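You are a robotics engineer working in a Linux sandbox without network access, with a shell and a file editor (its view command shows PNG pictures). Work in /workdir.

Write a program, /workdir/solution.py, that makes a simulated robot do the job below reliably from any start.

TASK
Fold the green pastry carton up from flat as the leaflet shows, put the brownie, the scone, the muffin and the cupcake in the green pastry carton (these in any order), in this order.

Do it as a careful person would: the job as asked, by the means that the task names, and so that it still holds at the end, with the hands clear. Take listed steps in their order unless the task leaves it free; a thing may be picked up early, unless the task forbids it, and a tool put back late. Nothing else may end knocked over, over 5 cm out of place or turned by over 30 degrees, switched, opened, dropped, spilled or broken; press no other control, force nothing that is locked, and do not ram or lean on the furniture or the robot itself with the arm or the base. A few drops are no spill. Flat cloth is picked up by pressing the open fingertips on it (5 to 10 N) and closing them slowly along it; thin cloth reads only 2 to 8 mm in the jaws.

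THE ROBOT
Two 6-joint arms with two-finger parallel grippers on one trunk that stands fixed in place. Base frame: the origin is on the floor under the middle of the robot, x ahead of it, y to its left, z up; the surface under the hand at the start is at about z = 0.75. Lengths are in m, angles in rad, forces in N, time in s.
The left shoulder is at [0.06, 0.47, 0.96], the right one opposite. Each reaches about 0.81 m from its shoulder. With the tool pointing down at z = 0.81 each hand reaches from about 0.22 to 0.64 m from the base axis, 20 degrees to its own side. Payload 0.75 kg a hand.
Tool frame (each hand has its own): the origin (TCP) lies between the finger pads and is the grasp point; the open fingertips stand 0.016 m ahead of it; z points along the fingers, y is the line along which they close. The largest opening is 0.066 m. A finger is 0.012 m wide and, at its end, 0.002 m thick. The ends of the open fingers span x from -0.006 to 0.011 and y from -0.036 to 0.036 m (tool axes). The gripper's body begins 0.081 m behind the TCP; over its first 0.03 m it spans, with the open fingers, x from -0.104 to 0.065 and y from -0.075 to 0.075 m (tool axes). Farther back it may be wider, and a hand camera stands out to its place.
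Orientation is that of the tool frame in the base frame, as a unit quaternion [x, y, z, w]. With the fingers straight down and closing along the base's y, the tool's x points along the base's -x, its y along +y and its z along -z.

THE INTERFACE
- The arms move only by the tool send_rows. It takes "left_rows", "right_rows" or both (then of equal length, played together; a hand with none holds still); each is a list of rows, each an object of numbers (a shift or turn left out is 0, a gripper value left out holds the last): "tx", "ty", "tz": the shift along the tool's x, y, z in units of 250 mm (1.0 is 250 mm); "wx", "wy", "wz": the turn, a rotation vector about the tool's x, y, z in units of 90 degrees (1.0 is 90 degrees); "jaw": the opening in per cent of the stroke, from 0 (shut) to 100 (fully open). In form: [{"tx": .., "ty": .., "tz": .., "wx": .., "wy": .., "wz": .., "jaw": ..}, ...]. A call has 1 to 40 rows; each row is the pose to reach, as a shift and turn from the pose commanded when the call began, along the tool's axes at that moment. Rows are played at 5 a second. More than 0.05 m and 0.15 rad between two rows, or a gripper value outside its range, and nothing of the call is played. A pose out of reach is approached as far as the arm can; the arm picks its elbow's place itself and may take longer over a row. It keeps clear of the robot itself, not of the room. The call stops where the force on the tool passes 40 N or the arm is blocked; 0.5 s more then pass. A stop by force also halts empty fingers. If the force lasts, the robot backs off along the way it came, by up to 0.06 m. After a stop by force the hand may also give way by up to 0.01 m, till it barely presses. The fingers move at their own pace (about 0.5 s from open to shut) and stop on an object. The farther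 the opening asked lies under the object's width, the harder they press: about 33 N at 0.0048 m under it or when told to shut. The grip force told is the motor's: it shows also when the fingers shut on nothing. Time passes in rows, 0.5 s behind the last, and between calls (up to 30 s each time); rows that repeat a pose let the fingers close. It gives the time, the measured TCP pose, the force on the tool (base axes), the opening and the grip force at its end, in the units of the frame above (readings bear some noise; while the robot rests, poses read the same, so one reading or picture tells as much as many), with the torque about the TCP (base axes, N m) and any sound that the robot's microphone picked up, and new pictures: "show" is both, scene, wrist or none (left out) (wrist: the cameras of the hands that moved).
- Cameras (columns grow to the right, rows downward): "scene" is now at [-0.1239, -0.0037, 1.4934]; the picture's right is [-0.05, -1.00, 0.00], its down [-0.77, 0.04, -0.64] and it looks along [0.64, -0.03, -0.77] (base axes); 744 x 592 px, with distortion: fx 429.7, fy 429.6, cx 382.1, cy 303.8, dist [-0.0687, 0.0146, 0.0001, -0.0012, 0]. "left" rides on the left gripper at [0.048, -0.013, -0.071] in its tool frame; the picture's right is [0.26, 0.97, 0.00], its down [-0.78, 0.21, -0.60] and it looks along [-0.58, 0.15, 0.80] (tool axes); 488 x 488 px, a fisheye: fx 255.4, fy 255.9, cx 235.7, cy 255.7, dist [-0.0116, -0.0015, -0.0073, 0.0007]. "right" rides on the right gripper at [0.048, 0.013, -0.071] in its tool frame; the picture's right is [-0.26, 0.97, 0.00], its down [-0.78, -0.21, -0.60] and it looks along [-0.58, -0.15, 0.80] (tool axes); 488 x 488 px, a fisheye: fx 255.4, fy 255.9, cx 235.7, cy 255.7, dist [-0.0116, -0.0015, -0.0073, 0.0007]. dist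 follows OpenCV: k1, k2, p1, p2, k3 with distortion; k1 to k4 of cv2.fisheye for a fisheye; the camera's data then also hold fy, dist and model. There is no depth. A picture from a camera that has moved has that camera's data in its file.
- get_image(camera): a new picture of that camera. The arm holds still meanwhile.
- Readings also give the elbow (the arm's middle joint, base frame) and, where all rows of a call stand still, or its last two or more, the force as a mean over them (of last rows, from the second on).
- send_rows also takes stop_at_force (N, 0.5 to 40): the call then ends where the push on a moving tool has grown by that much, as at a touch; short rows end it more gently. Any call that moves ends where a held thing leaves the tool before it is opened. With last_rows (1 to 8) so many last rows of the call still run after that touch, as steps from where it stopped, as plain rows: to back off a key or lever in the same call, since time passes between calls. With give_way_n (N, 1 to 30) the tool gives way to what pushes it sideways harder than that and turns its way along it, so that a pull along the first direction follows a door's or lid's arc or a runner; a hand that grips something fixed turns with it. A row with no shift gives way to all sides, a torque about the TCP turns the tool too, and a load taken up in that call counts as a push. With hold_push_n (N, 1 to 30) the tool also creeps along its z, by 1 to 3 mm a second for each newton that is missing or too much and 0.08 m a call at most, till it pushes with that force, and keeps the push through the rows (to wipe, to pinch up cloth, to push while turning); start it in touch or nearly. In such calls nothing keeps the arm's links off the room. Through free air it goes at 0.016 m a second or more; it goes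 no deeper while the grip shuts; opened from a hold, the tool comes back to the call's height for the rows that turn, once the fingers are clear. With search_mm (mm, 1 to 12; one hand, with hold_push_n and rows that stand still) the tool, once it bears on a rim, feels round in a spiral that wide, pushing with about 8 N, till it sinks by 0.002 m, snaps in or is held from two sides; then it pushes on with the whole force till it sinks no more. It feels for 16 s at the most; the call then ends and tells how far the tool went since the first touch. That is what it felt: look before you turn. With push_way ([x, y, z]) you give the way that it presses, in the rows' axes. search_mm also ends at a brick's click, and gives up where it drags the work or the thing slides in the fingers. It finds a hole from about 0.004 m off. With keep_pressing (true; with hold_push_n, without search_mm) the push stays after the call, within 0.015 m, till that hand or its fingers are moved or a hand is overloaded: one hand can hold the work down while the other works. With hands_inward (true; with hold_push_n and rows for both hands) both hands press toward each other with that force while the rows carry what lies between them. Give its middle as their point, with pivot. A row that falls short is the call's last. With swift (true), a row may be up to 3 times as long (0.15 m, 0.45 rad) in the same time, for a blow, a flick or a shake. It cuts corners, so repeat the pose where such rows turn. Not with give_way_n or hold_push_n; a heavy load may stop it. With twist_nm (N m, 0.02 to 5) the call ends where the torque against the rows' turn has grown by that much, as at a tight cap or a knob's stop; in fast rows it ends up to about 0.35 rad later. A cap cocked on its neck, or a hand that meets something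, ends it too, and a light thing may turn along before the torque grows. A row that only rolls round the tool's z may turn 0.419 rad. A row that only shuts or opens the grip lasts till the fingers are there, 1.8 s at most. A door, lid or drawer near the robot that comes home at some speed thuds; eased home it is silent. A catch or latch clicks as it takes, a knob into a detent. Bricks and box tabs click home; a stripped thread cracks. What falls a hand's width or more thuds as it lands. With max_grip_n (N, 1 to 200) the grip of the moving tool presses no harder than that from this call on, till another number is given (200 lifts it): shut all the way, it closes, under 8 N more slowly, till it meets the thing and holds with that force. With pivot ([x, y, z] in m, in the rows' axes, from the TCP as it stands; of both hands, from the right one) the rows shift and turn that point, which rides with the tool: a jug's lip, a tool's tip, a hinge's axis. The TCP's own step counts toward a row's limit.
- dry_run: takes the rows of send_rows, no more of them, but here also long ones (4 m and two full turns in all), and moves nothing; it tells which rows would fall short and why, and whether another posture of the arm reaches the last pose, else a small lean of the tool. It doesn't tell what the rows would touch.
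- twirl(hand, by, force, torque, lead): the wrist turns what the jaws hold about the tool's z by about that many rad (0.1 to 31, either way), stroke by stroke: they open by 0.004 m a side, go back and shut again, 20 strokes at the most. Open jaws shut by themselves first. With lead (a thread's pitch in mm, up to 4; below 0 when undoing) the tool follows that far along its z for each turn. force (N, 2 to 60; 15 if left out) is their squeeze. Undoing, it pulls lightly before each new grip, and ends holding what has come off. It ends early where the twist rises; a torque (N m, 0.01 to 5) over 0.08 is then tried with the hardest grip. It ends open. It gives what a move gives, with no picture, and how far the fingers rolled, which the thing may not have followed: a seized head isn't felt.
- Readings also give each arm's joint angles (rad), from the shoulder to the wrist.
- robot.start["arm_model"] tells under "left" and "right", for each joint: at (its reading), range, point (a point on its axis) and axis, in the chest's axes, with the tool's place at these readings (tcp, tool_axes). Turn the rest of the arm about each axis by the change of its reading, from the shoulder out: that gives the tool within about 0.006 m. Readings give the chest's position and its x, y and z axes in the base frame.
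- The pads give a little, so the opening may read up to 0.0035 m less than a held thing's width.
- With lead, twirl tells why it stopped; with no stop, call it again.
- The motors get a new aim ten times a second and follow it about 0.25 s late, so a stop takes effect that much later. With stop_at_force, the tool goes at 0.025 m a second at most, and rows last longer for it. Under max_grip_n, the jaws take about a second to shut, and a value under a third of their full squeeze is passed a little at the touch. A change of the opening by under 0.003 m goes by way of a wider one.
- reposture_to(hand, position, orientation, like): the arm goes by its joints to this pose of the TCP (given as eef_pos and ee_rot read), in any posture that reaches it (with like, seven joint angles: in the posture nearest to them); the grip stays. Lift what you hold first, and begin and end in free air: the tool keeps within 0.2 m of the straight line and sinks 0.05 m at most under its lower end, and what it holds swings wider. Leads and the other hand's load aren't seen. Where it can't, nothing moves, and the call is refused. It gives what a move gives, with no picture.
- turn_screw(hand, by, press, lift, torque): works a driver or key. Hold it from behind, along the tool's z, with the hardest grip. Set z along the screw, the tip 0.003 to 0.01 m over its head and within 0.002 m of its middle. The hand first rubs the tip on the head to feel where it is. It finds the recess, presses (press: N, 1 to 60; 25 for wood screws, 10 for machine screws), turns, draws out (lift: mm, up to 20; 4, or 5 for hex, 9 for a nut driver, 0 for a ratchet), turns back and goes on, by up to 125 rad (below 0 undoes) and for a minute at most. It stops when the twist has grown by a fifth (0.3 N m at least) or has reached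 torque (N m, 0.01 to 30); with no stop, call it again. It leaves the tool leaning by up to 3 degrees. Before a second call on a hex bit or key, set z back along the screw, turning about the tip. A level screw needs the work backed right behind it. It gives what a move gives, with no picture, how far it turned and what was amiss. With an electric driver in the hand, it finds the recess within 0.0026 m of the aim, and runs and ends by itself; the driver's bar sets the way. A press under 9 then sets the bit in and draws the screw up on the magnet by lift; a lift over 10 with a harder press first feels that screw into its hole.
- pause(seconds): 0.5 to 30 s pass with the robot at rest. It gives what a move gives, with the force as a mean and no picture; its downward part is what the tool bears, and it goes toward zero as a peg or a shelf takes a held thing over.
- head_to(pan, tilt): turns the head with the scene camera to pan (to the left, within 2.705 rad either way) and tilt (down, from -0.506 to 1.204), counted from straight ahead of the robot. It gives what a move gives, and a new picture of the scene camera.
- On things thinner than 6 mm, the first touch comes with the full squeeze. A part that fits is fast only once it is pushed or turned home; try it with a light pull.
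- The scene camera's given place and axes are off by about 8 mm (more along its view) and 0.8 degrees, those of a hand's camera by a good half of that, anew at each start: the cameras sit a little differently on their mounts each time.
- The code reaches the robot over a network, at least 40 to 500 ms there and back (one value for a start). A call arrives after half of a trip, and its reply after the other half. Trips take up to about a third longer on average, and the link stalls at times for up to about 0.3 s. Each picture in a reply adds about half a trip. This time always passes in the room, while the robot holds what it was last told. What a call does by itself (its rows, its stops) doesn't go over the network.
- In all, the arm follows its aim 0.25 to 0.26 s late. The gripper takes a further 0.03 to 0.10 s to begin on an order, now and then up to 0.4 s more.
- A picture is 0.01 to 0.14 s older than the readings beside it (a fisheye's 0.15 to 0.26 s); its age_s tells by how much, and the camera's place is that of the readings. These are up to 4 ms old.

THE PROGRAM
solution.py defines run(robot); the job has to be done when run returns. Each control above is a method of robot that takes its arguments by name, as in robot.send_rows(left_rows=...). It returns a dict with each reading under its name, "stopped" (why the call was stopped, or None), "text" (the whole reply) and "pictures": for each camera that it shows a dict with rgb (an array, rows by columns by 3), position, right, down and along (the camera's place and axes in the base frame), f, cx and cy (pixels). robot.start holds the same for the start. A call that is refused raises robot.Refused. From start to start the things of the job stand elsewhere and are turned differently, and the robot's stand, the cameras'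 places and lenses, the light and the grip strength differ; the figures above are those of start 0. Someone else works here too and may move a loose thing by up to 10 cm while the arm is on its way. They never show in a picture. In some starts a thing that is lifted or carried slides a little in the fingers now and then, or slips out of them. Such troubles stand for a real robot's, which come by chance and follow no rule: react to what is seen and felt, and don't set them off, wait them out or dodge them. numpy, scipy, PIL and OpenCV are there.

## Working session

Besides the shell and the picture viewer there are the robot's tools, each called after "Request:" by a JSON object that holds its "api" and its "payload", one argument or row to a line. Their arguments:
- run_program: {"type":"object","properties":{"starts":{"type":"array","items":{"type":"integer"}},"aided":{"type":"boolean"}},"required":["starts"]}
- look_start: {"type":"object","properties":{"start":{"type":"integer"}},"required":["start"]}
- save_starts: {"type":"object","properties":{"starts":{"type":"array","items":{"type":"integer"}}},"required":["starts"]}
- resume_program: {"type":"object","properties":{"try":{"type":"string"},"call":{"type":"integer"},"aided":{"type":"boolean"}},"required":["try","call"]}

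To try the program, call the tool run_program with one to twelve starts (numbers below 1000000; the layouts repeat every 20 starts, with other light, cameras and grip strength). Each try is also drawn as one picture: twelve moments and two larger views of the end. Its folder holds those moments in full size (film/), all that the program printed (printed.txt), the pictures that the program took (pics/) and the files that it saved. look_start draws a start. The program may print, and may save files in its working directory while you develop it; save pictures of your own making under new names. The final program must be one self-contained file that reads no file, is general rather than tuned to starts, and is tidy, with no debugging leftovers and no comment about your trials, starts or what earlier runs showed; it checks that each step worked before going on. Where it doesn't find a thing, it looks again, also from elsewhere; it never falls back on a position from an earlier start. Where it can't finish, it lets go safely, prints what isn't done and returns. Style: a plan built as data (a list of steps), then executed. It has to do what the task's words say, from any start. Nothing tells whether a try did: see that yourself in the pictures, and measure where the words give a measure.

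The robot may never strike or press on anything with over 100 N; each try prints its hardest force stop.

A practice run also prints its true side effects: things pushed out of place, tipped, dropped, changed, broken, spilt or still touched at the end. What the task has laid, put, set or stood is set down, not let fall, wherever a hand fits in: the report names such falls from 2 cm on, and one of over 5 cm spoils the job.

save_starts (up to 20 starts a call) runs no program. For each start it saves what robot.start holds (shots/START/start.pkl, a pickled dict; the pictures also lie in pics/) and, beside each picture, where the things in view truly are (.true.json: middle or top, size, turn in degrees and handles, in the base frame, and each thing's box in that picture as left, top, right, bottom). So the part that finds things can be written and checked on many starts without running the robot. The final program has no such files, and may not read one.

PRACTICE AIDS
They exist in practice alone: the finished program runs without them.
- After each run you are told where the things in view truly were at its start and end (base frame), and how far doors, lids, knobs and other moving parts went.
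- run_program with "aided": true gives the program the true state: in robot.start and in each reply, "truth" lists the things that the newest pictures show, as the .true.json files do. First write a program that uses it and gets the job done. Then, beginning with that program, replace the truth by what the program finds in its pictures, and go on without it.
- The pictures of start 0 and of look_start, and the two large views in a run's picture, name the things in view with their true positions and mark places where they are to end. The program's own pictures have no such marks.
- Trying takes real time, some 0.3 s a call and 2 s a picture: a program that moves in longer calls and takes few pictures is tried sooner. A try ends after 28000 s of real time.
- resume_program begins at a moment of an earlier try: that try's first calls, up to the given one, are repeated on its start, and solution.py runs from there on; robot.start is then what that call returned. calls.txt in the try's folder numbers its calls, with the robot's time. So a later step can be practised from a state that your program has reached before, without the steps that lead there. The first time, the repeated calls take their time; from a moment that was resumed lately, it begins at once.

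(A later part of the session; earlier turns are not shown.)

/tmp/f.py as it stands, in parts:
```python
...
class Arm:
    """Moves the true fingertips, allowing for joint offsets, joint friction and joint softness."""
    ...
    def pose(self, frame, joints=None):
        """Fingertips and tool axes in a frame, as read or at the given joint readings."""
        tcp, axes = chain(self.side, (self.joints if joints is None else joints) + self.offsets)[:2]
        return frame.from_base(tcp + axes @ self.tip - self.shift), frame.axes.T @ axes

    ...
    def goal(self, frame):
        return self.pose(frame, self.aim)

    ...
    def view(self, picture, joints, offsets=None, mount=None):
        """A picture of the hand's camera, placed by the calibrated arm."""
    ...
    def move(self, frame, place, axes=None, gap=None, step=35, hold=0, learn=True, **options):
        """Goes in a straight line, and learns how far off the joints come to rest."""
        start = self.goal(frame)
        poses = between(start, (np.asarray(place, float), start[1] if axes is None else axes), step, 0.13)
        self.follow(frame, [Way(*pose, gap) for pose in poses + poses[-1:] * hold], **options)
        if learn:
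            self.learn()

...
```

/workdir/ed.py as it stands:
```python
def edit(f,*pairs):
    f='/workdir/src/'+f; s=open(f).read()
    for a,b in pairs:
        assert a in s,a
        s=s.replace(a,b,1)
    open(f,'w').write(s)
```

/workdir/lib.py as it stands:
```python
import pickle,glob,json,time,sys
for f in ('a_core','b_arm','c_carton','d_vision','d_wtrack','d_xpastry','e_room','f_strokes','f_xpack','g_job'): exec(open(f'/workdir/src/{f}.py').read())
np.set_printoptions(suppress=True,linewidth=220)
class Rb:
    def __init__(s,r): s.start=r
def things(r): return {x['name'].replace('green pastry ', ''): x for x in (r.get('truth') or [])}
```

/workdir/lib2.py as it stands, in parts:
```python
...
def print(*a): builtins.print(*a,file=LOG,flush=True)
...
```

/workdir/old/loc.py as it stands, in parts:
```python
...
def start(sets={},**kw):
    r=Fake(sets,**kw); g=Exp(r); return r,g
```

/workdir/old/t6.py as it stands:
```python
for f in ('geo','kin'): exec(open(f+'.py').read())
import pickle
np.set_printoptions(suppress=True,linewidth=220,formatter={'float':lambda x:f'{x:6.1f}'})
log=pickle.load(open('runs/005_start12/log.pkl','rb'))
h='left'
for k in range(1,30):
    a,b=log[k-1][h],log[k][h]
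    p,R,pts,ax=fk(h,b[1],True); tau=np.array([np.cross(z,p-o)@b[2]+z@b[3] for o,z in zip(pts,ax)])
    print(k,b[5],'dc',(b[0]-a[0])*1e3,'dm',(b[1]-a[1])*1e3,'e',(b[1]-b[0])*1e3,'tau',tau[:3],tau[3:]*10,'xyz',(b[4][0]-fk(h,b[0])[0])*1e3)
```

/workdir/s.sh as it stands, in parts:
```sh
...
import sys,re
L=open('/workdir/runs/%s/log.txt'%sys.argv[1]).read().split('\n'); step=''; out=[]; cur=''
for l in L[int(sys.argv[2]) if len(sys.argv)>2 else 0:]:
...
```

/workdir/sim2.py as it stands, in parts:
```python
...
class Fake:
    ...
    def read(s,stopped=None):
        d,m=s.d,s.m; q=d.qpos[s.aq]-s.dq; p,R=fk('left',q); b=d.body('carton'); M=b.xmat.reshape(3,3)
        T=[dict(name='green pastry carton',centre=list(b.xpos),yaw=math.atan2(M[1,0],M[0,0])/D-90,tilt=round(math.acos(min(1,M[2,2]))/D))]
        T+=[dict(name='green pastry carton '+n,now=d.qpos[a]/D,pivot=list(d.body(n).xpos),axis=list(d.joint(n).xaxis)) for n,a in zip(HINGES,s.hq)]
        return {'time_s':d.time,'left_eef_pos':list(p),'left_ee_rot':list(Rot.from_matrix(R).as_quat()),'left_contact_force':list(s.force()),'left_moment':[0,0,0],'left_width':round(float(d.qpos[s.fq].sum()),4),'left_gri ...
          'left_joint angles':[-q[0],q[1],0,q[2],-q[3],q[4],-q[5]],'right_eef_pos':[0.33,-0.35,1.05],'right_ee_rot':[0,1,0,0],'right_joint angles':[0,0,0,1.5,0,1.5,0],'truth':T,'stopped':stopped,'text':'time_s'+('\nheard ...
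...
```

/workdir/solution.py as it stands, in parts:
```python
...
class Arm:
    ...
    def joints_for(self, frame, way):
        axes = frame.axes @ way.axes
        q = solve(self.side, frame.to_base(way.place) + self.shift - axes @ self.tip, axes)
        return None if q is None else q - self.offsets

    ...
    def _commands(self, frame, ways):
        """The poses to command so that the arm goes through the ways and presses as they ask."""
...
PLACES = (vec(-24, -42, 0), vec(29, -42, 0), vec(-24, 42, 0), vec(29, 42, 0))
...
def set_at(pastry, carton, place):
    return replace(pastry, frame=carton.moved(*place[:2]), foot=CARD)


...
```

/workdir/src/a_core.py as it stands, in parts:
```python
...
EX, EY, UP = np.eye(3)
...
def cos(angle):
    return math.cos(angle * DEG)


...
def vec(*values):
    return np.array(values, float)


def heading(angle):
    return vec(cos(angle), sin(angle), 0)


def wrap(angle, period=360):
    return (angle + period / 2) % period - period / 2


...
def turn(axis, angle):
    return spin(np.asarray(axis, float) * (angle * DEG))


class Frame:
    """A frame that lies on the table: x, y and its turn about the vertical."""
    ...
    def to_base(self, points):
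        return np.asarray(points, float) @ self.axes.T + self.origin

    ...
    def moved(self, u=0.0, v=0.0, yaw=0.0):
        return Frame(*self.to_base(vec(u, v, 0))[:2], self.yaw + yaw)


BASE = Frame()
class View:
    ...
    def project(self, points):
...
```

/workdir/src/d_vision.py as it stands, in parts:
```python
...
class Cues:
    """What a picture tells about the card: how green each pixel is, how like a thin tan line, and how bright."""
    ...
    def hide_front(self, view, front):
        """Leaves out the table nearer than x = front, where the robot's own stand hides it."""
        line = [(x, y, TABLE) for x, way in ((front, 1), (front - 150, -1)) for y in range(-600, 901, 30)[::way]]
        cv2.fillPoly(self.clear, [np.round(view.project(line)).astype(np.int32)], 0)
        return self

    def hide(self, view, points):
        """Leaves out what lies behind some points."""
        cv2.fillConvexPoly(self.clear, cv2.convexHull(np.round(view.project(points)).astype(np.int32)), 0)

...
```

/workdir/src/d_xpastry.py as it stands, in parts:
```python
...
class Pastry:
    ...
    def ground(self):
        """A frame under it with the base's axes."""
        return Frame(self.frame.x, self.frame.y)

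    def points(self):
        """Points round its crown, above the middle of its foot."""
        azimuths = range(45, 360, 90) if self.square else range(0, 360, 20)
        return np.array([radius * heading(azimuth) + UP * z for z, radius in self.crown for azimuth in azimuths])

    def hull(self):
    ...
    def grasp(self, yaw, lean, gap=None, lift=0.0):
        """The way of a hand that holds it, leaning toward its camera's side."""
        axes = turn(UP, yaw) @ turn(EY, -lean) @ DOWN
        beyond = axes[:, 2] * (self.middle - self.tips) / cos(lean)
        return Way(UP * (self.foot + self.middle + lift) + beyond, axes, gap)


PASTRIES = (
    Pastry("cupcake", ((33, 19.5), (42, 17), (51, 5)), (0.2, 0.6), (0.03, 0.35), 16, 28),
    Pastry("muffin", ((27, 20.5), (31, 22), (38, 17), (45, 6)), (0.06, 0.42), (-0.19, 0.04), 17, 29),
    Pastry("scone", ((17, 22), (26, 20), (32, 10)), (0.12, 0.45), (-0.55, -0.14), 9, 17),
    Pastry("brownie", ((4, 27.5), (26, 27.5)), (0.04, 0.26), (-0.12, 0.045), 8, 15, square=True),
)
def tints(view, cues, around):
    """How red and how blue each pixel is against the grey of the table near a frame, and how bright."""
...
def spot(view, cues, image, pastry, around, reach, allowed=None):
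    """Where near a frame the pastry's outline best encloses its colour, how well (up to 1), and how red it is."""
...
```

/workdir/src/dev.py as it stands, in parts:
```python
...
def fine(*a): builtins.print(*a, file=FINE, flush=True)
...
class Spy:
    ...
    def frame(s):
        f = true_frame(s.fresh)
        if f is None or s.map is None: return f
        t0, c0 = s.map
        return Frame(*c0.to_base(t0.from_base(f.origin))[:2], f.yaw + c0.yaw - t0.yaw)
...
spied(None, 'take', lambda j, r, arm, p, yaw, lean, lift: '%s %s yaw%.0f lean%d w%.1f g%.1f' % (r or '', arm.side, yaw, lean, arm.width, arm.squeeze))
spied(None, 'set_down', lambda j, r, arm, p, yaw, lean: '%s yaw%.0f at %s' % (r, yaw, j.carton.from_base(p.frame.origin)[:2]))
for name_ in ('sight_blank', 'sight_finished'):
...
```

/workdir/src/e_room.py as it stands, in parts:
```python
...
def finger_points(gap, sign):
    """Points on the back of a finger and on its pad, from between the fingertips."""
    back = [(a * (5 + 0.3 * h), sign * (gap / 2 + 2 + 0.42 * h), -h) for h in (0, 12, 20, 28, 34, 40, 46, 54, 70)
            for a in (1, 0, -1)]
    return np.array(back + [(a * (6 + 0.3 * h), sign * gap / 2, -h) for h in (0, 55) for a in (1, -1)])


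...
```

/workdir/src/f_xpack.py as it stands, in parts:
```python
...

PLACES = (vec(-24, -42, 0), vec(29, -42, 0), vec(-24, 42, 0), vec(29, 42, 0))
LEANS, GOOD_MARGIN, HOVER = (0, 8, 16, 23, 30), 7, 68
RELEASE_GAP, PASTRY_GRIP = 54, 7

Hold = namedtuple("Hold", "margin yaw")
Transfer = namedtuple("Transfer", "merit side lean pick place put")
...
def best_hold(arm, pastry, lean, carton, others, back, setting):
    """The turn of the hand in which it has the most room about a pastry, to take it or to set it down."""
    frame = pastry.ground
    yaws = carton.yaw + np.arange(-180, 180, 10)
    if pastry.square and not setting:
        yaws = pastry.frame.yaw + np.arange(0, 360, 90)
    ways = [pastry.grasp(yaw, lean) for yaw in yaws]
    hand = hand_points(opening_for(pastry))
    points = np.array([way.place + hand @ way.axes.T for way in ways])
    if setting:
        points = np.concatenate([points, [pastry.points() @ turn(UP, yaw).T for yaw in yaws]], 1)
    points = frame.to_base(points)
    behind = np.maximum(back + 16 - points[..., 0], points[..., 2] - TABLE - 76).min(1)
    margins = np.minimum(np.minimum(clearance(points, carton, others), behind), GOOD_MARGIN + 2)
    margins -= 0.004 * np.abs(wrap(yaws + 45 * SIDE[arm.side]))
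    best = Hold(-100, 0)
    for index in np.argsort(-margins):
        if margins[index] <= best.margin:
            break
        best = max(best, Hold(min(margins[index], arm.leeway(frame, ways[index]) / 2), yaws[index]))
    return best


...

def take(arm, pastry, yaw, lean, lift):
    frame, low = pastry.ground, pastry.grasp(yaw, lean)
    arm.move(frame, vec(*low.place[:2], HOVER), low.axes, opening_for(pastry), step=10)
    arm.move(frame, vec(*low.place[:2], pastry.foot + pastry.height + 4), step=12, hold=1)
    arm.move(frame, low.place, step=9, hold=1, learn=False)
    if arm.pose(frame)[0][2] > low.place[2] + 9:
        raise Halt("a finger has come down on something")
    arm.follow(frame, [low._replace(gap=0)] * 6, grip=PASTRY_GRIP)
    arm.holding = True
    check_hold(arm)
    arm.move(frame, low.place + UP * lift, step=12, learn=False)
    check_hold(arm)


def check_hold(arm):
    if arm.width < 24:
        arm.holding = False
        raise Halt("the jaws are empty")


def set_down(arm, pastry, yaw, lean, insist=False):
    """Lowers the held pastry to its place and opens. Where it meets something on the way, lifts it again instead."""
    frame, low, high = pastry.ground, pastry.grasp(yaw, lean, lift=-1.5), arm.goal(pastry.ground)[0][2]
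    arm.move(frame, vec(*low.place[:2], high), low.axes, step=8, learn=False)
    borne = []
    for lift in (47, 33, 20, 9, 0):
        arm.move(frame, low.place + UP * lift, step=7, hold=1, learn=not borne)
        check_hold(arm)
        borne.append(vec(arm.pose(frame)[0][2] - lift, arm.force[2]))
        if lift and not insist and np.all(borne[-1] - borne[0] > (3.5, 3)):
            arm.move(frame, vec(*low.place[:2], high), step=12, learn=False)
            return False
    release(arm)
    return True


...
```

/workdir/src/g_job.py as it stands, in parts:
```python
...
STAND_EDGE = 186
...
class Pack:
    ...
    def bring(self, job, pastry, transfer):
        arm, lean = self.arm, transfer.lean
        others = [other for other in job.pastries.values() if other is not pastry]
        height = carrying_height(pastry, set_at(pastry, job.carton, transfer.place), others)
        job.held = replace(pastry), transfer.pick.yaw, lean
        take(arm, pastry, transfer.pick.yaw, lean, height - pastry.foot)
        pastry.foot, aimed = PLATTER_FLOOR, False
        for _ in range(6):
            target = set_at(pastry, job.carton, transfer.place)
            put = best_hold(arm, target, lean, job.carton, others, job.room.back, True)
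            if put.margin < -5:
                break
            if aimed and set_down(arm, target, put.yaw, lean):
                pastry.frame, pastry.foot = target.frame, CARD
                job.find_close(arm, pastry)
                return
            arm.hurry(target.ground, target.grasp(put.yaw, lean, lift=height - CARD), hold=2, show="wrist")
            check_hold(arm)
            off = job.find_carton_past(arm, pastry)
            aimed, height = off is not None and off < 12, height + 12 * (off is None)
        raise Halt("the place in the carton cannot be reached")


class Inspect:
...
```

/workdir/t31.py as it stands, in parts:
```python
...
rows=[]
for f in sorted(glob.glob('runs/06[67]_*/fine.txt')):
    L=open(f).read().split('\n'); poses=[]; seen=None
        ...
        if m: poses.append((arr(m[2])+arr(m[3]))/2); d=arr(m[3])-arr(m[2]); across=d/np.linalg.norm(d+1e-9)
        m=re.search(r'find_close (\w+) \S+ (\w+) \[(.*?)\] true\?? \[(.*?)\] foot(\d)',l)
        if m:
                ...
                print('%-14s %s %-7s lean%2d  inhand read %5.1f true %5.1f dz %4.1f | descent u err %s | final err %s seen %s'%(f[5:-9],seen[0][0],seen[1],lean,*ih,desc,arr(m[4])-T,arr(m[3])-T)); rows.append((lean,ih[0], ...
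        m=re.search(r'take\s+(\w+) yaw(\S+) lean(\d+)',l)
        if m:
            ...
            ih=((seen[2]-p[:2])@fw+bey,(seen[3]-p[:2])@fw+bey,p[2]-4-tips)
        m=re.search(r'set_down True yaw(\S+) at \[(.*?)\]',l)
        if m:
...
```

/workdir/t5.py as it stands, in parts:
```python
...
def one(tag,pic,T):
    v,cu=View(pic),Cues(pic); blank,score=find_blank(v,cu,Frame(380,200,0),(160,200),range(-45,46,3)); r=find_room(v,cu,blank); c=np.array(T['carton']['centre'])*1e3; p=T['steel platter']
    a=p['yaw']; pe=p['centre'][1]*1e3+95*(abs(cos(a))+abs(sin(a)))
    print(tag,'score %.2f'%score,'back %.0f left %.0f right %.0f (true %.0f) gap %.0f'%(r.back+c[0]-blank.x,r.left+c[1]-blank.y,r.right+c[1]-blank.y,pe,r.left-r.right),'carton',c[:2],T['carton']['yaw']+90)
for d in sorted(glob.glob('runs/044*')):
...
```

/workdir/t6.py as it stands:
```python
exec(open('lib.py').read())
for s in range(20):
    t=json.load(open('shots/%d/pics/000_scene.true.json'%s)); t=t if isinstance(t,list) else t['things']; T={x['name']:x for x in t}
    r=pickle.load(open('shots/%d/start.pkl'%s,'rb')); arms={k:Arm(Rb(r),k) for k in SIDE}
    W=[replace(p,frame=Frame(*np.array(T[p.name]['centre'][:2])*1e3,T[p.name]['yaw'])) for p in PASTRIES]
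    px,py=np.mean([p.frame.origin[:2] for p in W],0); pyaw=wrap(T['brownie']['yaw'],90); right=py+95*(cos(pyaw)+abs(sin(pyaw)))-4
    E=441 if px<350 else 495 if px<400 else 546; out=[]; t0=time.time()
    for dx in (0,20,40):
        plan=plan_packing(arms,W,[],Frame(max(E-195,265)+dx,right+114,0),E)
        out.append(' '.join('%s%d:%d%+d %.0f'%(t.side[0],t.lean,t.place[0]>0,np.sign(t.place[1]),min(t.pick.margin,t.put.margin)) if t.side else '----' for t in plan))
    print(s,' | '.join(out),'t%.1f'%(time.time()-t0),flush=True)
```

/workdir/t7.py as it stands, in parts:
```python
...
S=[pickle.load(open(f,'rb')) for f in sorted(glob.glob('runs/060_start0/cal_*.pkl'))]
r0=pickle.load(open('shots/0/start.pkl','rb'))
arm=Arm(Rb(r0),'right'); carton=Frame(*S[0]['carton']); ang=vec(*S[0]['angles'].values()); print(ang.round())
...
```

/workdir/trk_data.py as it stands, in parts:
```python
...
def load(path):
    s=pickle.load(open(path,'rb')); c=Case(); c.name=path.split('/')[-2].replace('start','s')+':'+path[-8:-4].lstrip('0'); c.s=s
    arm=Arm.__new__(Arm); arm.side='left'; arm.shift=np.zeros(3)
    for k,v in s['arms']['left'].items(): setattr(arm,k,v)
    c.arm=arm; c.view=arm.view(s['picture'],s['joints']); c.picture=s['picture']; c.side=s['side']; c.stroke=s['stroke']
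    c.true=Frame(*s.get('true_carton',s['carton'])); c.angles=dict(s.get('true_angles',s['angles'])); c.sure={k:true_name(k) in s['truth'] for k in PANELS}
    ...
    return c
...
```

```bash
cd /workdir; cat > t32.py <<'E'
exec(open('lib.py').read())
import re
from PIL import Image
r=pickle.load(open('shots/0/start.pkl','rb'))
PA={p.name:p for p in PASTRIES}
def arr(s): return np.array(s.split(),float)
rows=[]; tiles=[]
for d in sorted(glob.glob('runs/06[67]_start*')):
    L=open(d+'/log.txt').read().split('\n'); F=open(d+'/fine.txt').read()
    for i,l in enumerate(L):
        m=re.search(r'#(\d+) t\d+ find_carton_past',l)
        if not m or 'set_down True' not in L[i+1] or 'find_close' not in L[i+2]: continue
        s=pickle.load(open(d+'/past_%04d.pkl'%int(m[1]),'rb'))
        lean=[int(x) for x in re.findall(r'lean(\d+)',' '.join(L[:i]))][-1]
        T=arr(re.search(r'at \[(.*?)\]',L[i+1])[1]); tr=arr(re.search(r'true\?? \[(.*?)\]',L[i+2])[1])
        arm=Arm(Rb(r),s['hand'])
        for n,v in s['arms'][s['hand']].items(): setattr(arm,n,v)
        C=Frame(*s['carton']); view=arm.view(s['picture'],s['joints']); cues=Cues(s['picture'],s['hand']).hide_front(view,STAND_EDGE+s['room'][3])
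        place,axes=arm.pose(BASE,s['joints']); p=PA[s['name']]
        for sign in (1,-1): cues.hide(view,BASE.to_base(place+finger_points(s['width'],sign)@axes.T))
        mid=place-axes[:,2]*(p.middle-p.tips)/cos(lean)
        held=replace(p,frame=Frame(mid[0],mid[1]),foot=mid[2]-p.middle)
        image=tints(view,cues,held.frame)
        f=spot(view,cues,image,held,held.frame,10)
        off=C.axes[:2,:2].T@(f.frame.origin-held.frame.origin)[:2]
        # descent error of the hand
        n=int(re.search(r'#(\d+)',L[i+1])[1])-2
        mm=re.search(r'#%d n\d+ t\d+ \[(.*?)\] \[(.*?)\]'%n,F); hand=(arr(mm[1])+arr(mm[2]))/2
        bey=(C.axes.T@(axes[:,2]*(p.middle-p.tips)/cos(lean)))[:2]
        desc=hand[:2]-bey-T
        print(d[5:],s['hand'][0],'%-8s'%p.name,'lean%2d'%lean,'score %.2f'%f.score,'off',off.round(1),'true',(tr-T-desc).round(1),'yaw %.0f'%wrap(f.frame.yaw-C.yaw,90) if p.square else '')
        rows.append((list(PA).index(p.name),*off,*(tr-T-desc),f.score))
        im=s['picture']['rgb'].copy()
        for q in view.project(Frame(f.frame.x,f.frame.y,f.frame.yaw).to_base(p.points()+UP*held.foot)): cv2.circle(im,tuple(np.int32(q)),2,(255,255,0),-1)
        tiles.append(cv2.resize(im[100:420,90:410],(240,240)))
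R=np.array(rows)
for k,n in enumerate(PA):
    Q=R[R[:,0]==k]; print(n,'off',Q[:,1:3].mean(0).round(1),Q[:,1:3].std(0).round(1),'true',Q[:,3:5].mean(0).round(1),Q[:,3:5].std(0).round(1),'resid',(Q[:,3:5]-Q[:,1:3]).mean(0).round(1),(Q[:,3:5]-Q[:,1:3]).std(0).round(1))
Image.fromarray(np.vstack([np.hstack(tiles[i:i+4]) for i in range(0,16,4)])).save('v/a.png')
E
python3 t32.py
```

```text
066_start20 r cupcake  lean 0 score 0.52 off [ 2.2 -5.9] true [ 1.9 -1. ] 
066_start20 r muffin   lean 0 score 0.51 off [ 1.6 -1.4] true [ 3.9 -1.8] 
066_start20 r scone    lean 0 score 0.67 off [ 4.6 -2.3] true [ 2.  -2.2] 
066_start20 r brownie  lean 0 score 0.45 off [4.5 0.2] true [ 6.2 -2.8] yaw 2
066_start28 l cupcake  lean30 score 0.43 off [-5.   5.5] true [ 0.8 -0.2] 
066_start28 l muffin   lean16 score 0.50 off [-0.5  0. ] true [-1.7 -0.9] 
066_start28 r scone    lean23 score 0.57 off [4.  0.9] true [ 0.8 -0.5] 
066_start33 l cupcake  lean 8 score 0.58 off [1.5 3. ] true [10.7  1.6] 
066_start33 l muffin   lean30 score 0.46 off [12.   2.5] true [2.4 1.7] 
066_start33 r scone    lean 0 score 0.65 off [-0.  -2.5] true [-1.  -2.9] 
066_start33 r brownie  lean 0 score 0.48 off [ 1. -2.] true [ 0.9 -2.2] yaw -0
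067_start102 r cupcake  lean23 score 0.50 off [ 7.4 -3.1] true [ 4.8 -0.6] 
067_start102 l muffin   lean16 score 0.59 off [ 3.5 -1.5] true [ 0.6 -0.3] 
067_start102 r scone    lean 0 score 0.66 off [-0. -1.] true [ 0.2 -1.3] 
067_start102 r brownie  lean 0 score 0.56 off [ 2.  -1.5] true [-0.4 -0.4] yaw -1
067_start104 l cupcake  lean16 score 0.49 off [-5.   3.9] true [-0.  -1.2] 
067_start104 l muffin   lean 8 score 0.53 off [1.5 1. ] true [6.8 1. ] 
067_start104 r scone    lean 0 score 0.66 off [ 3.5 -1.4] true [ 1.  -1.1] 
067_start104 r brownie  lean 0 score 0.51 off [ 2.  -0.5] true [ 1.  -1.8] yaw 1
067_start105 r cupcake  lean 0 score 0.51 off [ 1.1 -4. ] true [ 3.2 -2.8] 
067_start105 r muffin   lean 0 score 0.50 off [ 2.6 -1.4] true [ 5.9 -2.1] 
067_start105 r scone    lean 8 score 0.62 off [ 1. -1.] true [ 3.1 -1.5] 
067_start105 r brownie  lean 0 score 0.46 off [-1.1  2. ] true [ 1.3 -1.7] yaw 2
067_start106 l cupcake  lean16 score 0.54 off [-0.1  4. ] true [ 0.8 -0.5] 
067_start106 l muffin   lean 8 score 0.50 off [ 1.5 -0.5] true [ 0.8 -1.1] 
067_start106 r scone    lean 0 score 0.66 off [ 1.5 -1.5] true [-0.1  1. ] 
067_start106 r brownie  lean 8 score 0.50 off [-0.5  0.5] true [ 0.5 -1.4] yaw 1
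067_start112 r cupcake  lean 0 score 0.56 off [-0.5 -1.5] true [-0.7  1.4] 
067_start112 r muffin   lean 0 score 0.52 off [1. 0.] true [3.2 1.7] 
067_start112 r scone    lean16 score 0.61 off [3.5 1.5] true [-1.2  1.8] 
067_start112 r brownie  lean 8 score 0.43 off [4.5 1.5] true [1.9 0.6] yaw -0
067_start115 l cupcake  lean30 score 0.38 off [-18.  -3.] true [5.4 3.1] 
067_start115 l muffin   lean23 score 0.46 off [ 2.5 -0. ] true [1.2 2.4] 
067_start115 r scone    lean16 score 0.59 off [ 6.  -0.3] true [ 5.1 -1.1] 
067_start115 r brownie  lean 0 score 0.53 off [-2.5  0.6] true [-0.9 -0.5] yaw -3
067_start116 r cupcake  lean 0 score 0.56 off [-0.6  2.5] true [-0.3  0.1] 
067_start116 r muffin   lean 0 score 0.51 off [-0.   0.5] true [0.4 2.8] 
067_start116 r scone    lean 0 score 0.66 off [1. 0.] true [-0.6  1.6] 
067_start116 r brownie  lean 0 score 0.58 off [-1.  -0.5] true [0.2 1.4] yaw 1
067_start119 r cupcake  lean 0 score 0.51 off [ 1.5 -5. ] true [ 2.3 -2.3] 
067_start119 r muffin   lean 0 score 0.48 off [2.5 0. ] true [ 4.6 -0.7] 
067_start119 r scone    lean 0 score 0.65 off [ 2. -1.] true [ 3.1 -2.4] 
067_start119 r brownie  lean 8 score 0.27 off [2.5 1.5] true [ 5.2 -2.2] yaw 13
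cupcake off [-1.4 -0.3] [6.2 4. ] true [ 2.6 -0.2] [3.2 1.6] resid [4.  0.1] [6.9 4. ]
muffin off [ 2.6 -0.1] [3.2 1.1] true [2.5 0.3] [2.5 1.6] resid [-0.   0.3] [3.8 1.2]
scone off [ 2.5 -0.8] [1.9 1.2] true [ 1.1 -0.8] [1.9 1.5] resid [-1.3 -0. ] [1.9 1.1]
brownie off [1.1 0.2] [2.3 1.2] true [ 1.6 -1.1] [2.2 1.3] resid [ 0.4 -1.3] [1.8 1.8]
```

```bash
cd /workdir; cat >> t31.py <<'E'
print('minus inhand', (R[:,4]-R[:,1]).mean(), (R[:,4]-R[:,1]).std(), np.polyfit(R[:,1],R[:,4],1), np.sort(R[:,4]-R[:,1]))
E
python3 t31.py | tail -3; python3 t6.py > /tmp/t6_old.txt; cat /tmp/t6_old.txt
```

```text
resid 0.7613828558034565 2.235215928307204 1.1055533727088362 3.0744436675071456
minus inhand 0.4166102149111925 2.758763802299462 [1.  0.4] [-3.9 -3.6 -3.3 -3.3 -3.  -2.6 -2.4 -2.3 -2.2 -1.8 -1.7 -1.5 -1.2 -1.1 -0.8 -0.8 -0.7 -0.6 -0.5 -0.4 -0.3 -0.1 -0.   0.2  0.4  0.4  0.5  0.5  0.7  0.8  1.   1.6  2.2  2.3  3.1  3.4  3.5  3.5  3.8
  4.3  5.   5.1  6.4  7.9]
0 r0:1-1 9 r0:0-1 6 r0:1+1 8 r0:0+1 6 | r0:0-1 9 r0:1-1 9 r0:0+1 8 r0:1+1 8 | r0:0-1 9 r0:1-1 9 r0:0+1 8 r0:1+1 8 t3.2
1 r30:1+1 5 l23:0+1 7 r0:0-1 8 r8:1-1 8 | r30:1+1 3 l23:0+1 7 r16:1-1 6 r0:0-1 8 | r23:0+1 2 l23:1+1 7 r16:1-1 6 r8:0-1 8 t5.2
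2 r23:1+1 8 l8:0+1 -2 r0:0-1 6 r0:1-1 8 | r23:1+1 7 l8:0+1 5 r0:0-1 8 r0:1-1 8 | r23:1+1 5 l16:0+1 8 r0:0-1 8 r0:1-1 8 t5.4
3 l0:0+1 5 l0:0-1 5 l8:1-1 9 l16:1+1 5 | l0:0-1 9 l0:1-1 9 l8:0+1 8 l16:1+1 5 | l0:0-1 9 l0:1-1 9 l8:0+1 8 l16:1+1 5 t4.4
4 l16:1+1 9 l0:0+1 -0 r0:1-1 8 r0:0-1 6 | l16:1+1 9 l8:0+1 8 r0:0-1 8 r0:1-1 8 | l16:0+1 8 l8:1+1 9 r0:0-1 8 r8:1-1 8 t6.5
5 r0:0-1 9 r0:1-1 9 r0:0+1 8 r8:1+1 8 | r0:0-1 9 r16:1+1 9 r0:1-1 8 r0:0+1 8 | r0:0-1 9 r16:1+1 8 r0:1-1 8 r8:0+1 8 t3.4
6 l16:1+1 9 l0:0+1 1 r0:0-1 6 r0:1-1 8 | l16:1+1 9 l8:0+1 8 r0:0-1 8 r0:1-1 7 | l16:0+1 8 l8:1+1 9 r0:0-1 8 r8:1-1 8 t5.3
7 l23:1+1 6 l8:0+1 9 r16:1-1 6 r0:0-1 7 | l23:0+1 6 l8:1+1 9 r8:0-1 8 r23:1-1 5 | l23:0+1 6 l8:1+1 9 r16:0-1 6 r23:1-1 5 t5.4
8 l23:0+1 5 l16:1+1 9 r8:0-1 8 r23:1-1 5 | l23:0+1 5 l16:1+1 9 r16:0-1 6 r23:1-1 5 | l23:0+1 5 l16:1+1 9 r16:0-1 6 r16:1-1 2 t4.8
9 r0:1-1 9 r0:0+1 5 r0:1+1 8 r0:0-1 6 | r0:0-1 9 r0:1-1 9 r0:0+1 8 r0:1+1 8 | r0:0-1 9 r0:1-1 9 r0:0+1 8 r0:1+1 8 t3.2
10 r23:0+1 7 r23:1+1 7 r0:0-1 8 r0:1-1 8 | r23:1+1 5 l30:0+1 6 r0:0-1 8 r0:1-1 8 | r30:1+1 5 l30:0+1 6 r0:0-1 8 r8:1-1 8 t3.9
11 l0:0-1 6 l0:0+1 5 l16:1-1 6 l23:1+1 3 | l8:0-1 8 l0:0+1 9 l16:1-1 6 l23:1+1 3 | l8:1-1 9 l0:0+1 9 l16:1+1 6 r16:0-1 3 t5.8
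12 r0:0-1 9 r16:1+1 9 r0:1-1 8 r8:0+1 8 | r8:0+1 8 r16:1+1 8 r0:0-1 8 r0:1-1 8 | r16:0+1 8 r23:1+1 7 r0:0-1 8 r0:1-1 8 t4.4
13 l8:0+1 -2 r23:1+1 7 r0:1-1 8 r0:0-1 6 | l8:0+1 7 l30:1+1 6 r0:0-1 8 r0:1-1 8 | l8:0+1 7 l30:1+1 6 r0:0-1 8 r0:1-1 8 t5.0
14 r0:0-1 9 r16:1+1 8 r0:1-1 8 r8:0+1 7 | r16:0+1 8 r23:1+1 7 r0:0-1 8 r0:1-1 8 | r16:0+1 8 r23:1+1 7 r0:0-1 8 r0:1-1 8 t3.2
15 l30:1+1 5 l23:0+1 8 r16:1-1 6 r0:0-1 7 | l30:1+1 5 l23:0+1 8 r8:0-1 8 r23:1-1 5 | l30:1+1 5 l23:0+1 8 r16:0-1 6 r23:1-1 5 t4.8
16 r0:0-1 6 r0:1-1 9 r0:1+1 8 r0:0+1 6 | r0:0-1 9 r0:1-1 9 r0:0+1 8 r8:1+1 8 | r0:0-1 9 r0:1-1 9 r0:0+1 8 r8:1+1 8 t3.9
17 l23:1+1 9 l8:0+1 9 r16:1-1 6 r0:0-1 7 | l23:0+1 8 l8:1+1 9 r8:0-1 8 r23:1-1 5 | l23:0+1 8 l8:1+1 9 r16:0-1 6 r23:1-1 5 t4.8
18 l30:1+1 5 l16:0+1 8 r16:1-1 6 r0:0-1 8 | l30:1+1 5 l16:0+1 8 r16:1-1 6 r0:0-1 7 | l30:1+1 5 l16:0+1 8 r8:0-1 8 r23:1-1 5 t4.6
19 r0:0-1 9 r0:1-1 9 r0:0+1 8 r0:1+1 8 | r0:0-1 9 r0:1-1 9 r0:0+1 8 r8:1+1 8 | r0:0-1 9 r0:1-1 9 r0:0+1 8 r8:1+1 8 t3.4
```

View /workdir/v/a.png

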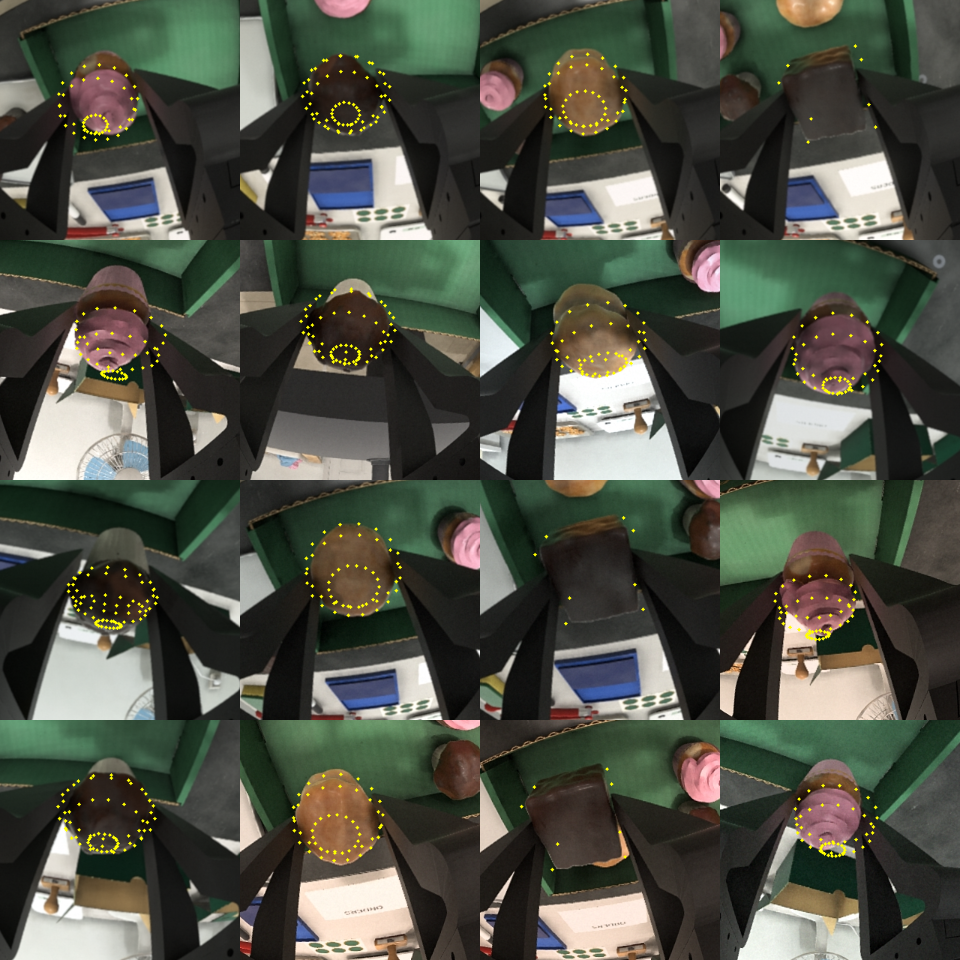

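```bash
cd /workdir; python3 - <<'E'
from ed import edit
edit('d_xpastry.py',
('''    def points(self):
        """Points round its crown, above the middle of its foot."""
        azimuths = range(45, 360, 90) if self.square else range(0, 360, 20)
        return np.array([radius * heading(azimuth) + UP * z for z, radius in self.crown for azimuth in azimuths])
''','''    def points(self, spare=0):
        """Points round its crown, above the middle of its foot."""
        azimuths = range(45, 360, 90) if self.square else range(0, 360, 20)
        return np.array([(radius + spare) * heading(azimuth) + UP * z for z, radius in self.crown for azimuth in azimuths])
'''))
edit('f_xpack.py',
('PLACES = (vec(-24, -42, 0), vec(29, -42, 0), vec(-24, 42, 0), vec(29, 42, 0))','PLACES = (vec(-25, -42, 0), vec(28, -42, 0), vec(-25, 42, 0), vec(28, 42, 0))'),
('RELEASE_GAP, PASTRY_GRIP = 54, 7\n','RELEASE_GAP, PASTRY_GRIP = 54, 7\nCORNER_SPARE = 5.5  # a corner catches on a rim that a round side slips past\n'),
('''        points = np.concatenate([points, [pastry.points() @ turn(UP, yaw).T for yaw in yaws]], 1)
''','''        body = pastry.points(CORNER_SPARE * pastry.square)
        points = np.concatenate([points, [body @ turn(UP, yaw).T for yaw in yaws]], 1)
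'''),
('''def take(arm, pastry, yaw, lean, lift):
''','''def take(arm, pastry, yaw, lean, lift):
    """Grips and lifts a pastry. Returns how far ahead of the middle of the jaws it sits."""
'''),
('''    check_hold(arm)
    arm.move(frame, low.place + UP * lift, step=12, learn=False)
    check_hold(arm)
''','''    check_hold(arm)
    ahead = (low.place - arm.pose(frame)[0]) @ heading(yaw)
    arm.move(frame, low.place + UP * lift, step=12, learn=False)
    check_hold(arm)
    return ahead
'''),
('''def set_down(arm, pastry, yaw, lean, insist=False):''','''def set_down(arm, pastry, yaw, lean, ahead=0.0, insist=False):'''),
('''    frame, low, high = pastry.ground, pastry.grasp(yaw, lean, lift=-1.5), arm.goal(pastry.ground)[0][2]
''','''    frame = pastry.ground.moved(*-ahead * heading(yaw)[:2])
    low, high = pastry.grasp(yaw, lean, lift=-1.5), arm.goal(frame)[0][2]
'''))
edit('g_job.py',
('        take(arm, pastry, transfer.pick.yaw, lean, height - pastry.foot)\n','        ahead = take(arm, pastry, transfer.pick.yaw, lean, height - pastry.foot)\n'),
('set_down(arm, target, put.yaw, lean):','set_down(arm, target, put.yaw, lean, ahead):'))
edit('dev.py',
("lambda j, r, arm, p, yaw, lean: '%s yaw%.0f at %s'","lambda j, r, arm, p, yaw, lean, *more: '%s yaw%.0f at %s'"))
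E
grep -n "def moved" -A4 src/a_core.py; grep -n "def heading" -A3 src/a_core.py
sed -i "s/'%s%d:%d%+d %.0f'%(t.side\[0\],t.lean,t.place\[0\]>0,np.sign(t.place\[1\]),min(t.pick.margin,t.put.margin))/'%s%d:%d%+d y%d %.0f'%(t.side[0],t.lean,t.place[0]>0,np.sign(t.place[1]),t.put.yaw,min(t.pick.margin,t.put.margin))/; s/(0,20,40)/(5,25)/" t6.py; python3 t6.py
```

```text
75:    def moved(self, u=0.0, v=0.0, yaw=0.0):
76-        return Frame(*self.to_base(vec(u, v, 0))[:2], self.yaw + yaw)
77-
78-
79-BASE = Frame()
40:def heading(angle):
41-    return vec(cos(angle), sin(angle), 0)
42-
43-
0 r0:0-1 y0 8 r0:1-1 y10 9 r0:0+1 y0 8 r0:1+1 y0 8 | r0:0-1 y0 9 r0:1-1 y10 9 r0:0+1 y0 8 r0:1+1 y0 8 t1.3
1 r30:1+1 y30 5 l23:0+1 y0 7 r0:0-1 y0 8 r8:1-1 y0 7 | r30:1+1 y40 3 l23:0+1 y0 7 r16:1-1 y0 6 r0:0-1 y0 8 t1.6
2 r23:1+1 y20 9 l8:0+1 y0 -0 r0:0-1 y0 8 r0:1-1 y0 8 | r23:1+1 y30 6 l8:0+1 y0 5 r0:0-1 y0 8 r0:1-1 y0 8 t2.1
3 l0:0-1 y0 8 l0:0+1 y0 7 l8:1-1 y-10 9 l16:1+1 y0 5 | l0:0-1 y0 9 l0:1-1 y-10 9 l8:0+1 y0 8 l16:1+1 y0 5 t1.7
4 l16:1+1 y10 9 l8:0+1 y0 -0 r0:0-1 y0 7 r0:1-1 y0 8 | l16:1+1 y10 9 l8:0+1 y0 8 r0:0-1 y0 8 r0:1-1 y0 8 t2.4
5 r0:0-1 y0 9 r0:1-1 y10 9 r8:1+1 y10 8 r0:0+1 y0 8 | r0:0-1 y0 9 r16:1+1 y10 9 r0:1-1 y0 8 r0:0+1 y-180 7 t1.2
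6 l16:1+1 y10 9 l0:0+1 y0 1 r0:0-1 y0 8 r0:1-1 y0 8 | l16:1+1 y10 9 l8:0+1 y0 8 r0:0-1 y0 8 r8:1-1 y0 8 t1.9
7 l23:0+1 y-180 6 l8:1+1 y10 9 r16:1-1 y0 6 r0:0-1 y-180 7 | l23:0+1 y0 6 l8:1+1 y10 9 r8:0-1 y0 8 r23:1-1 y0 5 t1.7
8 l23:0+1 y0 5 l16:1+1 y10 9 r8:0-1 y0 8 r23:1-1 y0 5 | l23:0+1 y0 5 l16:1+1 y10 9 r16:0-1 y0 6 r23:1-1 y0 4 t1.7
9 r0:0-1 y0 8 r0:1-1 y10 9 r0:0+1 y0 8 r0:1+1 y0 8 | r0:0-1 y0 9 r0:1-1 y10 9 r0:0+1 y0 8 r0:1+1 y0 8 t1.2
10 r23:0+1 y0 6 r23:1+1 y20 7 r0:0-1 y0 8 r0:1-1 y0 8 | r23:1+1 y30 6 l30:0+1 y0 6 r0:0-1 y0 8 r0:1-1 y0 7 t1.5
11 l0:0-1 y0 7 l0:0+1 y0 8 l16:1-1 y0 6 l23:1+1 y0 3 | l8:0-1 y0 9 l0:0+1 y-10 9 l16:1-1 y0 6 l23:1+1 y0 3 t2.5
12 r0:0-1 y0 9 r16:1+1 y10 9 r0:1-1 y0 8 r8:0+1 y0 8 | r8:0+1 y10 7 r16:1+1 y20 8 r0:0-1 y0 8 r0:1-1 y0 8 t1.3
13 l8:0+1 y0 -0 r23:1+1 y20 6 r0:0-1 y0 8 r0:1-1 y0 8 | l8:0+1 y0 7 l30:1+1 y0 6 r0:0-1 y0 8 r0:1-1 y0 8 t1.7
14 r8:0+1 y10 8 r16:1+1 y20 8 r0:0-1 y0 8 r0:1-1 y0 8 | r16:0+1 y0 8 r23:1+1 y20 7 r0:0-1 y0 8 r0:1-1 y0 8 t1.3
15 l30:1+1 y0 5 l23:0+1 y0 8 r16:1-1 y0 6 r0:0-1 y-180 7 | l30:1+1 y0 5 l23:0+1 y0 8 r8:0-1 y0 8 r23:1-1 y0 5 t1.7
16 r0:0-1 y0 7 r0:1-1 y10 9 r0:0+1 y0 8 r0:1+1 y0 8 | r0:0-1 y0 9 r0:1-1 y10 9 r0:0+1 y0 8 r8:1+1 y0 8 t1.7
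17 l23:1+1 y10 9 l8:0+1 y10 9 r16:1-1 y0 6 r0:0-1 y-180 7 | l23:0+1 y0 9 l8:1+1 y10 9 r8:0-1 y0 8 r23:1-1 y0 5 t2.3
18 l30:1+1 y0 5 l16:0+1 y170 8 r16:1-1 y0 6 r0:0-1 y0 8 | l30:1+1 y0 5 l16:0+1 y170 8 r16:1-1 y0 6 r8:0-1 y0 8 t1.7
19 r0:0-1 y0 9 r0:1-1 y10 9 r0:0+1 y0 8 r0:1+1 y0 8 | r0:0-1 y0 9 r0:1-1 y10 9 r0:0+1 y0 8 r8:1+1 y0 8 t1.3
```

```bash
cd /workdir; grep -h "set_down" runs/06*/log.txt | grep -o "yaw-\?[0-9]*" | sort | uniq -c | sort -k1 -n -r | tr '\n' ' '; echo; grep -h " take " runs/06*/log.txt | grep -o "yaw-\?[0-9]*" | sed 's/yaw//' | sort -n | tr '\n' ' '; grep -n "def stand_off" -A8 src/*.py; grep -h "find_pastries" runs/06[67]*/log.txt | cut -c1-70
```

```text
     13 yaw11      13 yaw1      11 yaw0      10 yaw-1      10 yaw-0       6 yaw9       5 yaw10       5 yaw-2       3 yaw8       2 yaw41       2 yaw31       2 yaw21       2 yaw-10       1 yaw3       1 yaw20       1 yaw170       1 yaw102       1 yaw-9       1 yaw-19       1 yaw-181       1 yaw-180       1 yaw-177 
-79 -70 -70 -70 -70 -61 -61 -60 -60 -59 -51 -50 -49 -49 -49 -41 -40 -40 -40 -40 8 8 8 8 8 12 12 12 16 20 21 30 40 40 40 40 40 40 41 41 41 41 41 48 48 48 48 49 49 49 49 49 49 49 49 50 50 50 50 50 50 50 50 50 50 50 50 76 76 80 80 80 80 80 88 88 102 286 350 src/a_core.py:181:def stand_off(axes):
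src/a_core.py-182-    """How far ahead of the robot's middle low fingertips must stay, for the hand to clear the robot's stand."""
src/a_core.py-183-    return (np.interp(abs(axes[0, 1]), (0, 0.7), (230, 246))
src/a_core.py-184-            + 120 * max(0, axes[0, 2]) + 80 * np.clip(axes[0, 0], 0, 0.4))
src/a_core.py-185-
src/a_core.py-186-
src/a_core.py-187-def between(start, end, step, step_turn):
src/a_core.py-188-    """Evenly spaced poses from just after start up to end."""
src/a_core.py-189-    swing = spin_of(start[1].T @ end[1])
 #393 t973 find_pastries [] carton 340,84,-5 cupcake [  90. -278.] tru
 #473 t1142 find_pastries [] carton 294,-17,-2 cupcake [-22. -43.] tru
 #401 t977 find_pastries [] carton 403,153,-1 cupcake [  50. -219.] tr
 #468 t1128 find_pastries [] carton 345,93,1 cupcake [32. 44.] true [3
 #487 t1161 find_pastries [] carton 346,95,1 cupcake [33. 43.] true [3
 #488 t1163 find_pastries [] carton 346,95,1 cupcake [32. 44.] true [3
 #434 t1084 find_pastries [] carton 315,215,-0 cupcake [  71. -230.] t
 #449 t1132 find_pastries [] carton 286,155,-0 cupcake [ 102. -170.] t
 #458 t1162 find_pastries [] carton 286,155,-0 cupcake [ 102. -169.] t
 #467 t1191 find_pastries [] carton 286,155,-0 cupcake [ 102. -170.] t
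 #476 t1221 find_pastries [] carton 286,155,-0 cupcake [ 102. -169.] t
 #485 t1251 find_pastries [] carton 286,155,-0 cupcake [ 102. -170.] t
 #494 t1281 find_pastries [] carton 286,155,-0 cupcake [ 102. -170.] t
 #418 t978 find_pastries [] carton 322,231,1 cupcake [ -38. -317.] tru
 #498 t1146 find_pastries [] carton 288,81,0 cupcake [-10.  44.] true 
 #401 t1076 find_pastries [] carton 349,86,-0 cupcake [  10. -214.] tr
 #482 t1275 find_pastries [] carton 289,64,1 cupcake [-17.  44.] true 
 #334 t840 find_pastries [] carton 355,172,-0 cupcake [  23. -250.] tr
 #413 t1026 find_pastries [] carton 300,89,-1 cupcake [34. 46.] true [
 #380 t868 find_pastries [] carton 363,131,-1 cupcake [  74. -262.] tr
 #459 t1029 find_pastries [] carton 308,34,-2 cupcake [-16. -44.] true
 #396 t951 find_pastries [] carton 339,169,-1 cupcake [  43. -233.] tr
 #475 t1116 find_pastries [] carton 293,100,-1 cupcake [31. 44.] true 
 #353 t838 find_pastries [] carton 387,171,-6 cupcake [  59. -310.] tr
 #434 t1008 find_pastries [] carton 309,27,0 cupcake [-23. -41.] true 
 #326 t862 find_pastries [] carton 417,209,-1 cupcake [  43. -295.] tr
 #406 t1064 find_pastries [] carton 357,81,3 cupcake [39. 45.] true [3
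 #340 t896 find_pastries [] carton 318,71,0 cupcake [  39. -221.] true
 #419 t1080 find_pastries [] carton 283,14,-1 cupcake [-21. -40.] true
 #337 t937 find_pastries [] carton 373,183,1 cupcake [  61. -340.] tru
 #416 t1133 find_pastries [] carton 308,15,-1 cupcake [-18. -44.] true
```

```bash
cd /workdir; python3 - <<'E'
from ed import edit
edit('d_xpastry.py',('''        return np.array([(radius + spare) * heading(azimuth) + UP * z for z, radius in self.crown for azimuth in azimuths])
''','''        return np.array([(radius + spare) * heading(azimuth) + UP * z
                         for z, radius in self.crown for azimuth in azimuths])
'''))
E
cat src/[a-p]_*.py > solution.py; awk 'length>121' solution.py | head; python3 -m pyflakes solution.py 2>/dev/null | head
cat > t33.py <<'E'
exec(open('lib.py').read())
r=pickle.load(open('shots/0/start.pkl','rb'))
class Fake(Arm):
    joints=property(lambda s: getattr(s,'q',np.zeros(6))); width=36; force=np.zeros(3)
    def follow(s,frame,ways,**k):
        s._commands(frame,ways); s.aim=s.joints_for(frame,ways[-1])
        w=ways[-1]; s.q=s.joints_for(frame,w._replace(place=w.place-s.lag)); print('  ',s.pose(BASE)[0].round(1),w.gap)
    def learn(s): pass
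a=Fake(Rb(r),'right'); a.lag=2*heading(80); p=replace(PASTRIES[3],frame=Frame(350,-200,80)); a.aim=a.q=a.joints_for(p.ground,p.grasp(80,8,lift=60))
ahead=take(a,p,80,8,50); print(ahead); a.lag=np.zeros(3)
print(set_down(a,set_at(p,Frame(300,0,0),PLACES[1]),0,0,ahead))
E
python3 t33.py; diff old/solution_final1.py solution.py
```

```text
   [ 349.8 -201.    68. ] 66.0
   [ 349.8 -201.    34. ] None
   [ 349.8 -201.    12. ] None
   [ 349.8 -201.    12. ] 0
   [ 349.8 -201.    62. ] None
2.0000000000000377
   [326. -42.  62.] None
   [326. -42.  55.] None
   [326. -42.  41.] None
   [326. -42.  28.] None
   [326. -42.  17.] None
   [326. -42.   8.] None
   [326. -42.   8.] 50
   [326. -42.  68.] None
True
935c935
<     def points(self):
---
>     def points(self, spare=0):
938c938,939
<         return np.array([radius * heading(azimuth) + UP * z for z, radius in self.crown for azimuth in azimuths])
---
>         return np.array([(radius + spare) * heading(azimuth) + UP * z
>                          for z, radius in self.crown for azimuth in azimuths])
1589c1590
< PLACES = (vec(-24, -42, 0), vec(29, -42, 0), vec(-24, 42, 0), vec(29, 42, 0))
---
> PLACES = (vec(-25, -42, 0), vec(28, -42, 0), vec(-25, 42, 0), vec(28, 42, 0))
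1591a1593
> CORNER_SPARE = 5.5  # a corner catches on a rim that a round side slips past
1623c1625,1626
<         points = np.concatenate([points, [pastry.points() @ turn(UP, yaw).T for yaw in yaws]], 1)
---
>         body = pastry.points(CORNER_SPARE * pastry.square)
>         points = np.concatenate([points, [body @ turn(UP, yaw).T for yaw in yaws]], 1)
1688a1692
>     """Grips and lifts a pastry. Returns how far ahead of the middle of the jaws it sits."""
1697a1702
>     ahead = (low.place - arm.pose(frame)[0]) @ heading(yaw)
1699a1705
>     return ahead
1708c1714
< def set_down(arm, pastry, yaw, lean, insist=False):
---
> def set_down(arm, pastry, yaw, lean, ahead=0.0, insist=False):
1710c1716,1717
<     frame, low, high = pastry.ground, pastry.grasp(yaw, lean, lift=-1.5), arm.goal(pastry.ground)[0][2]
---
>     frame = pastry.ground.moved(*-ahead * heading(yaw)[:2])
>     low, high = pastry.grasp(yaw, lean, lift=-1.5), arm.goal(frame)[0][2]
2290c2297
<         take(arm, pastry, transfer.pick.yaw, lean, height - pastry.foot)
---
>         ahead = take(arm, pastry, transfer.pick.yaw, lean, height - pastry.foot)
2297c2304
<             if aimed and set_down(arm, target, put.yaw, lean):
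---
>             if aimed and set_down(arm, target, put.yaw, lean, ahead):
```

```bash
cd /workdir; cp solution.py old/solution_final2.py; cp -r src old/src_final2
```

```text
(no output)
```

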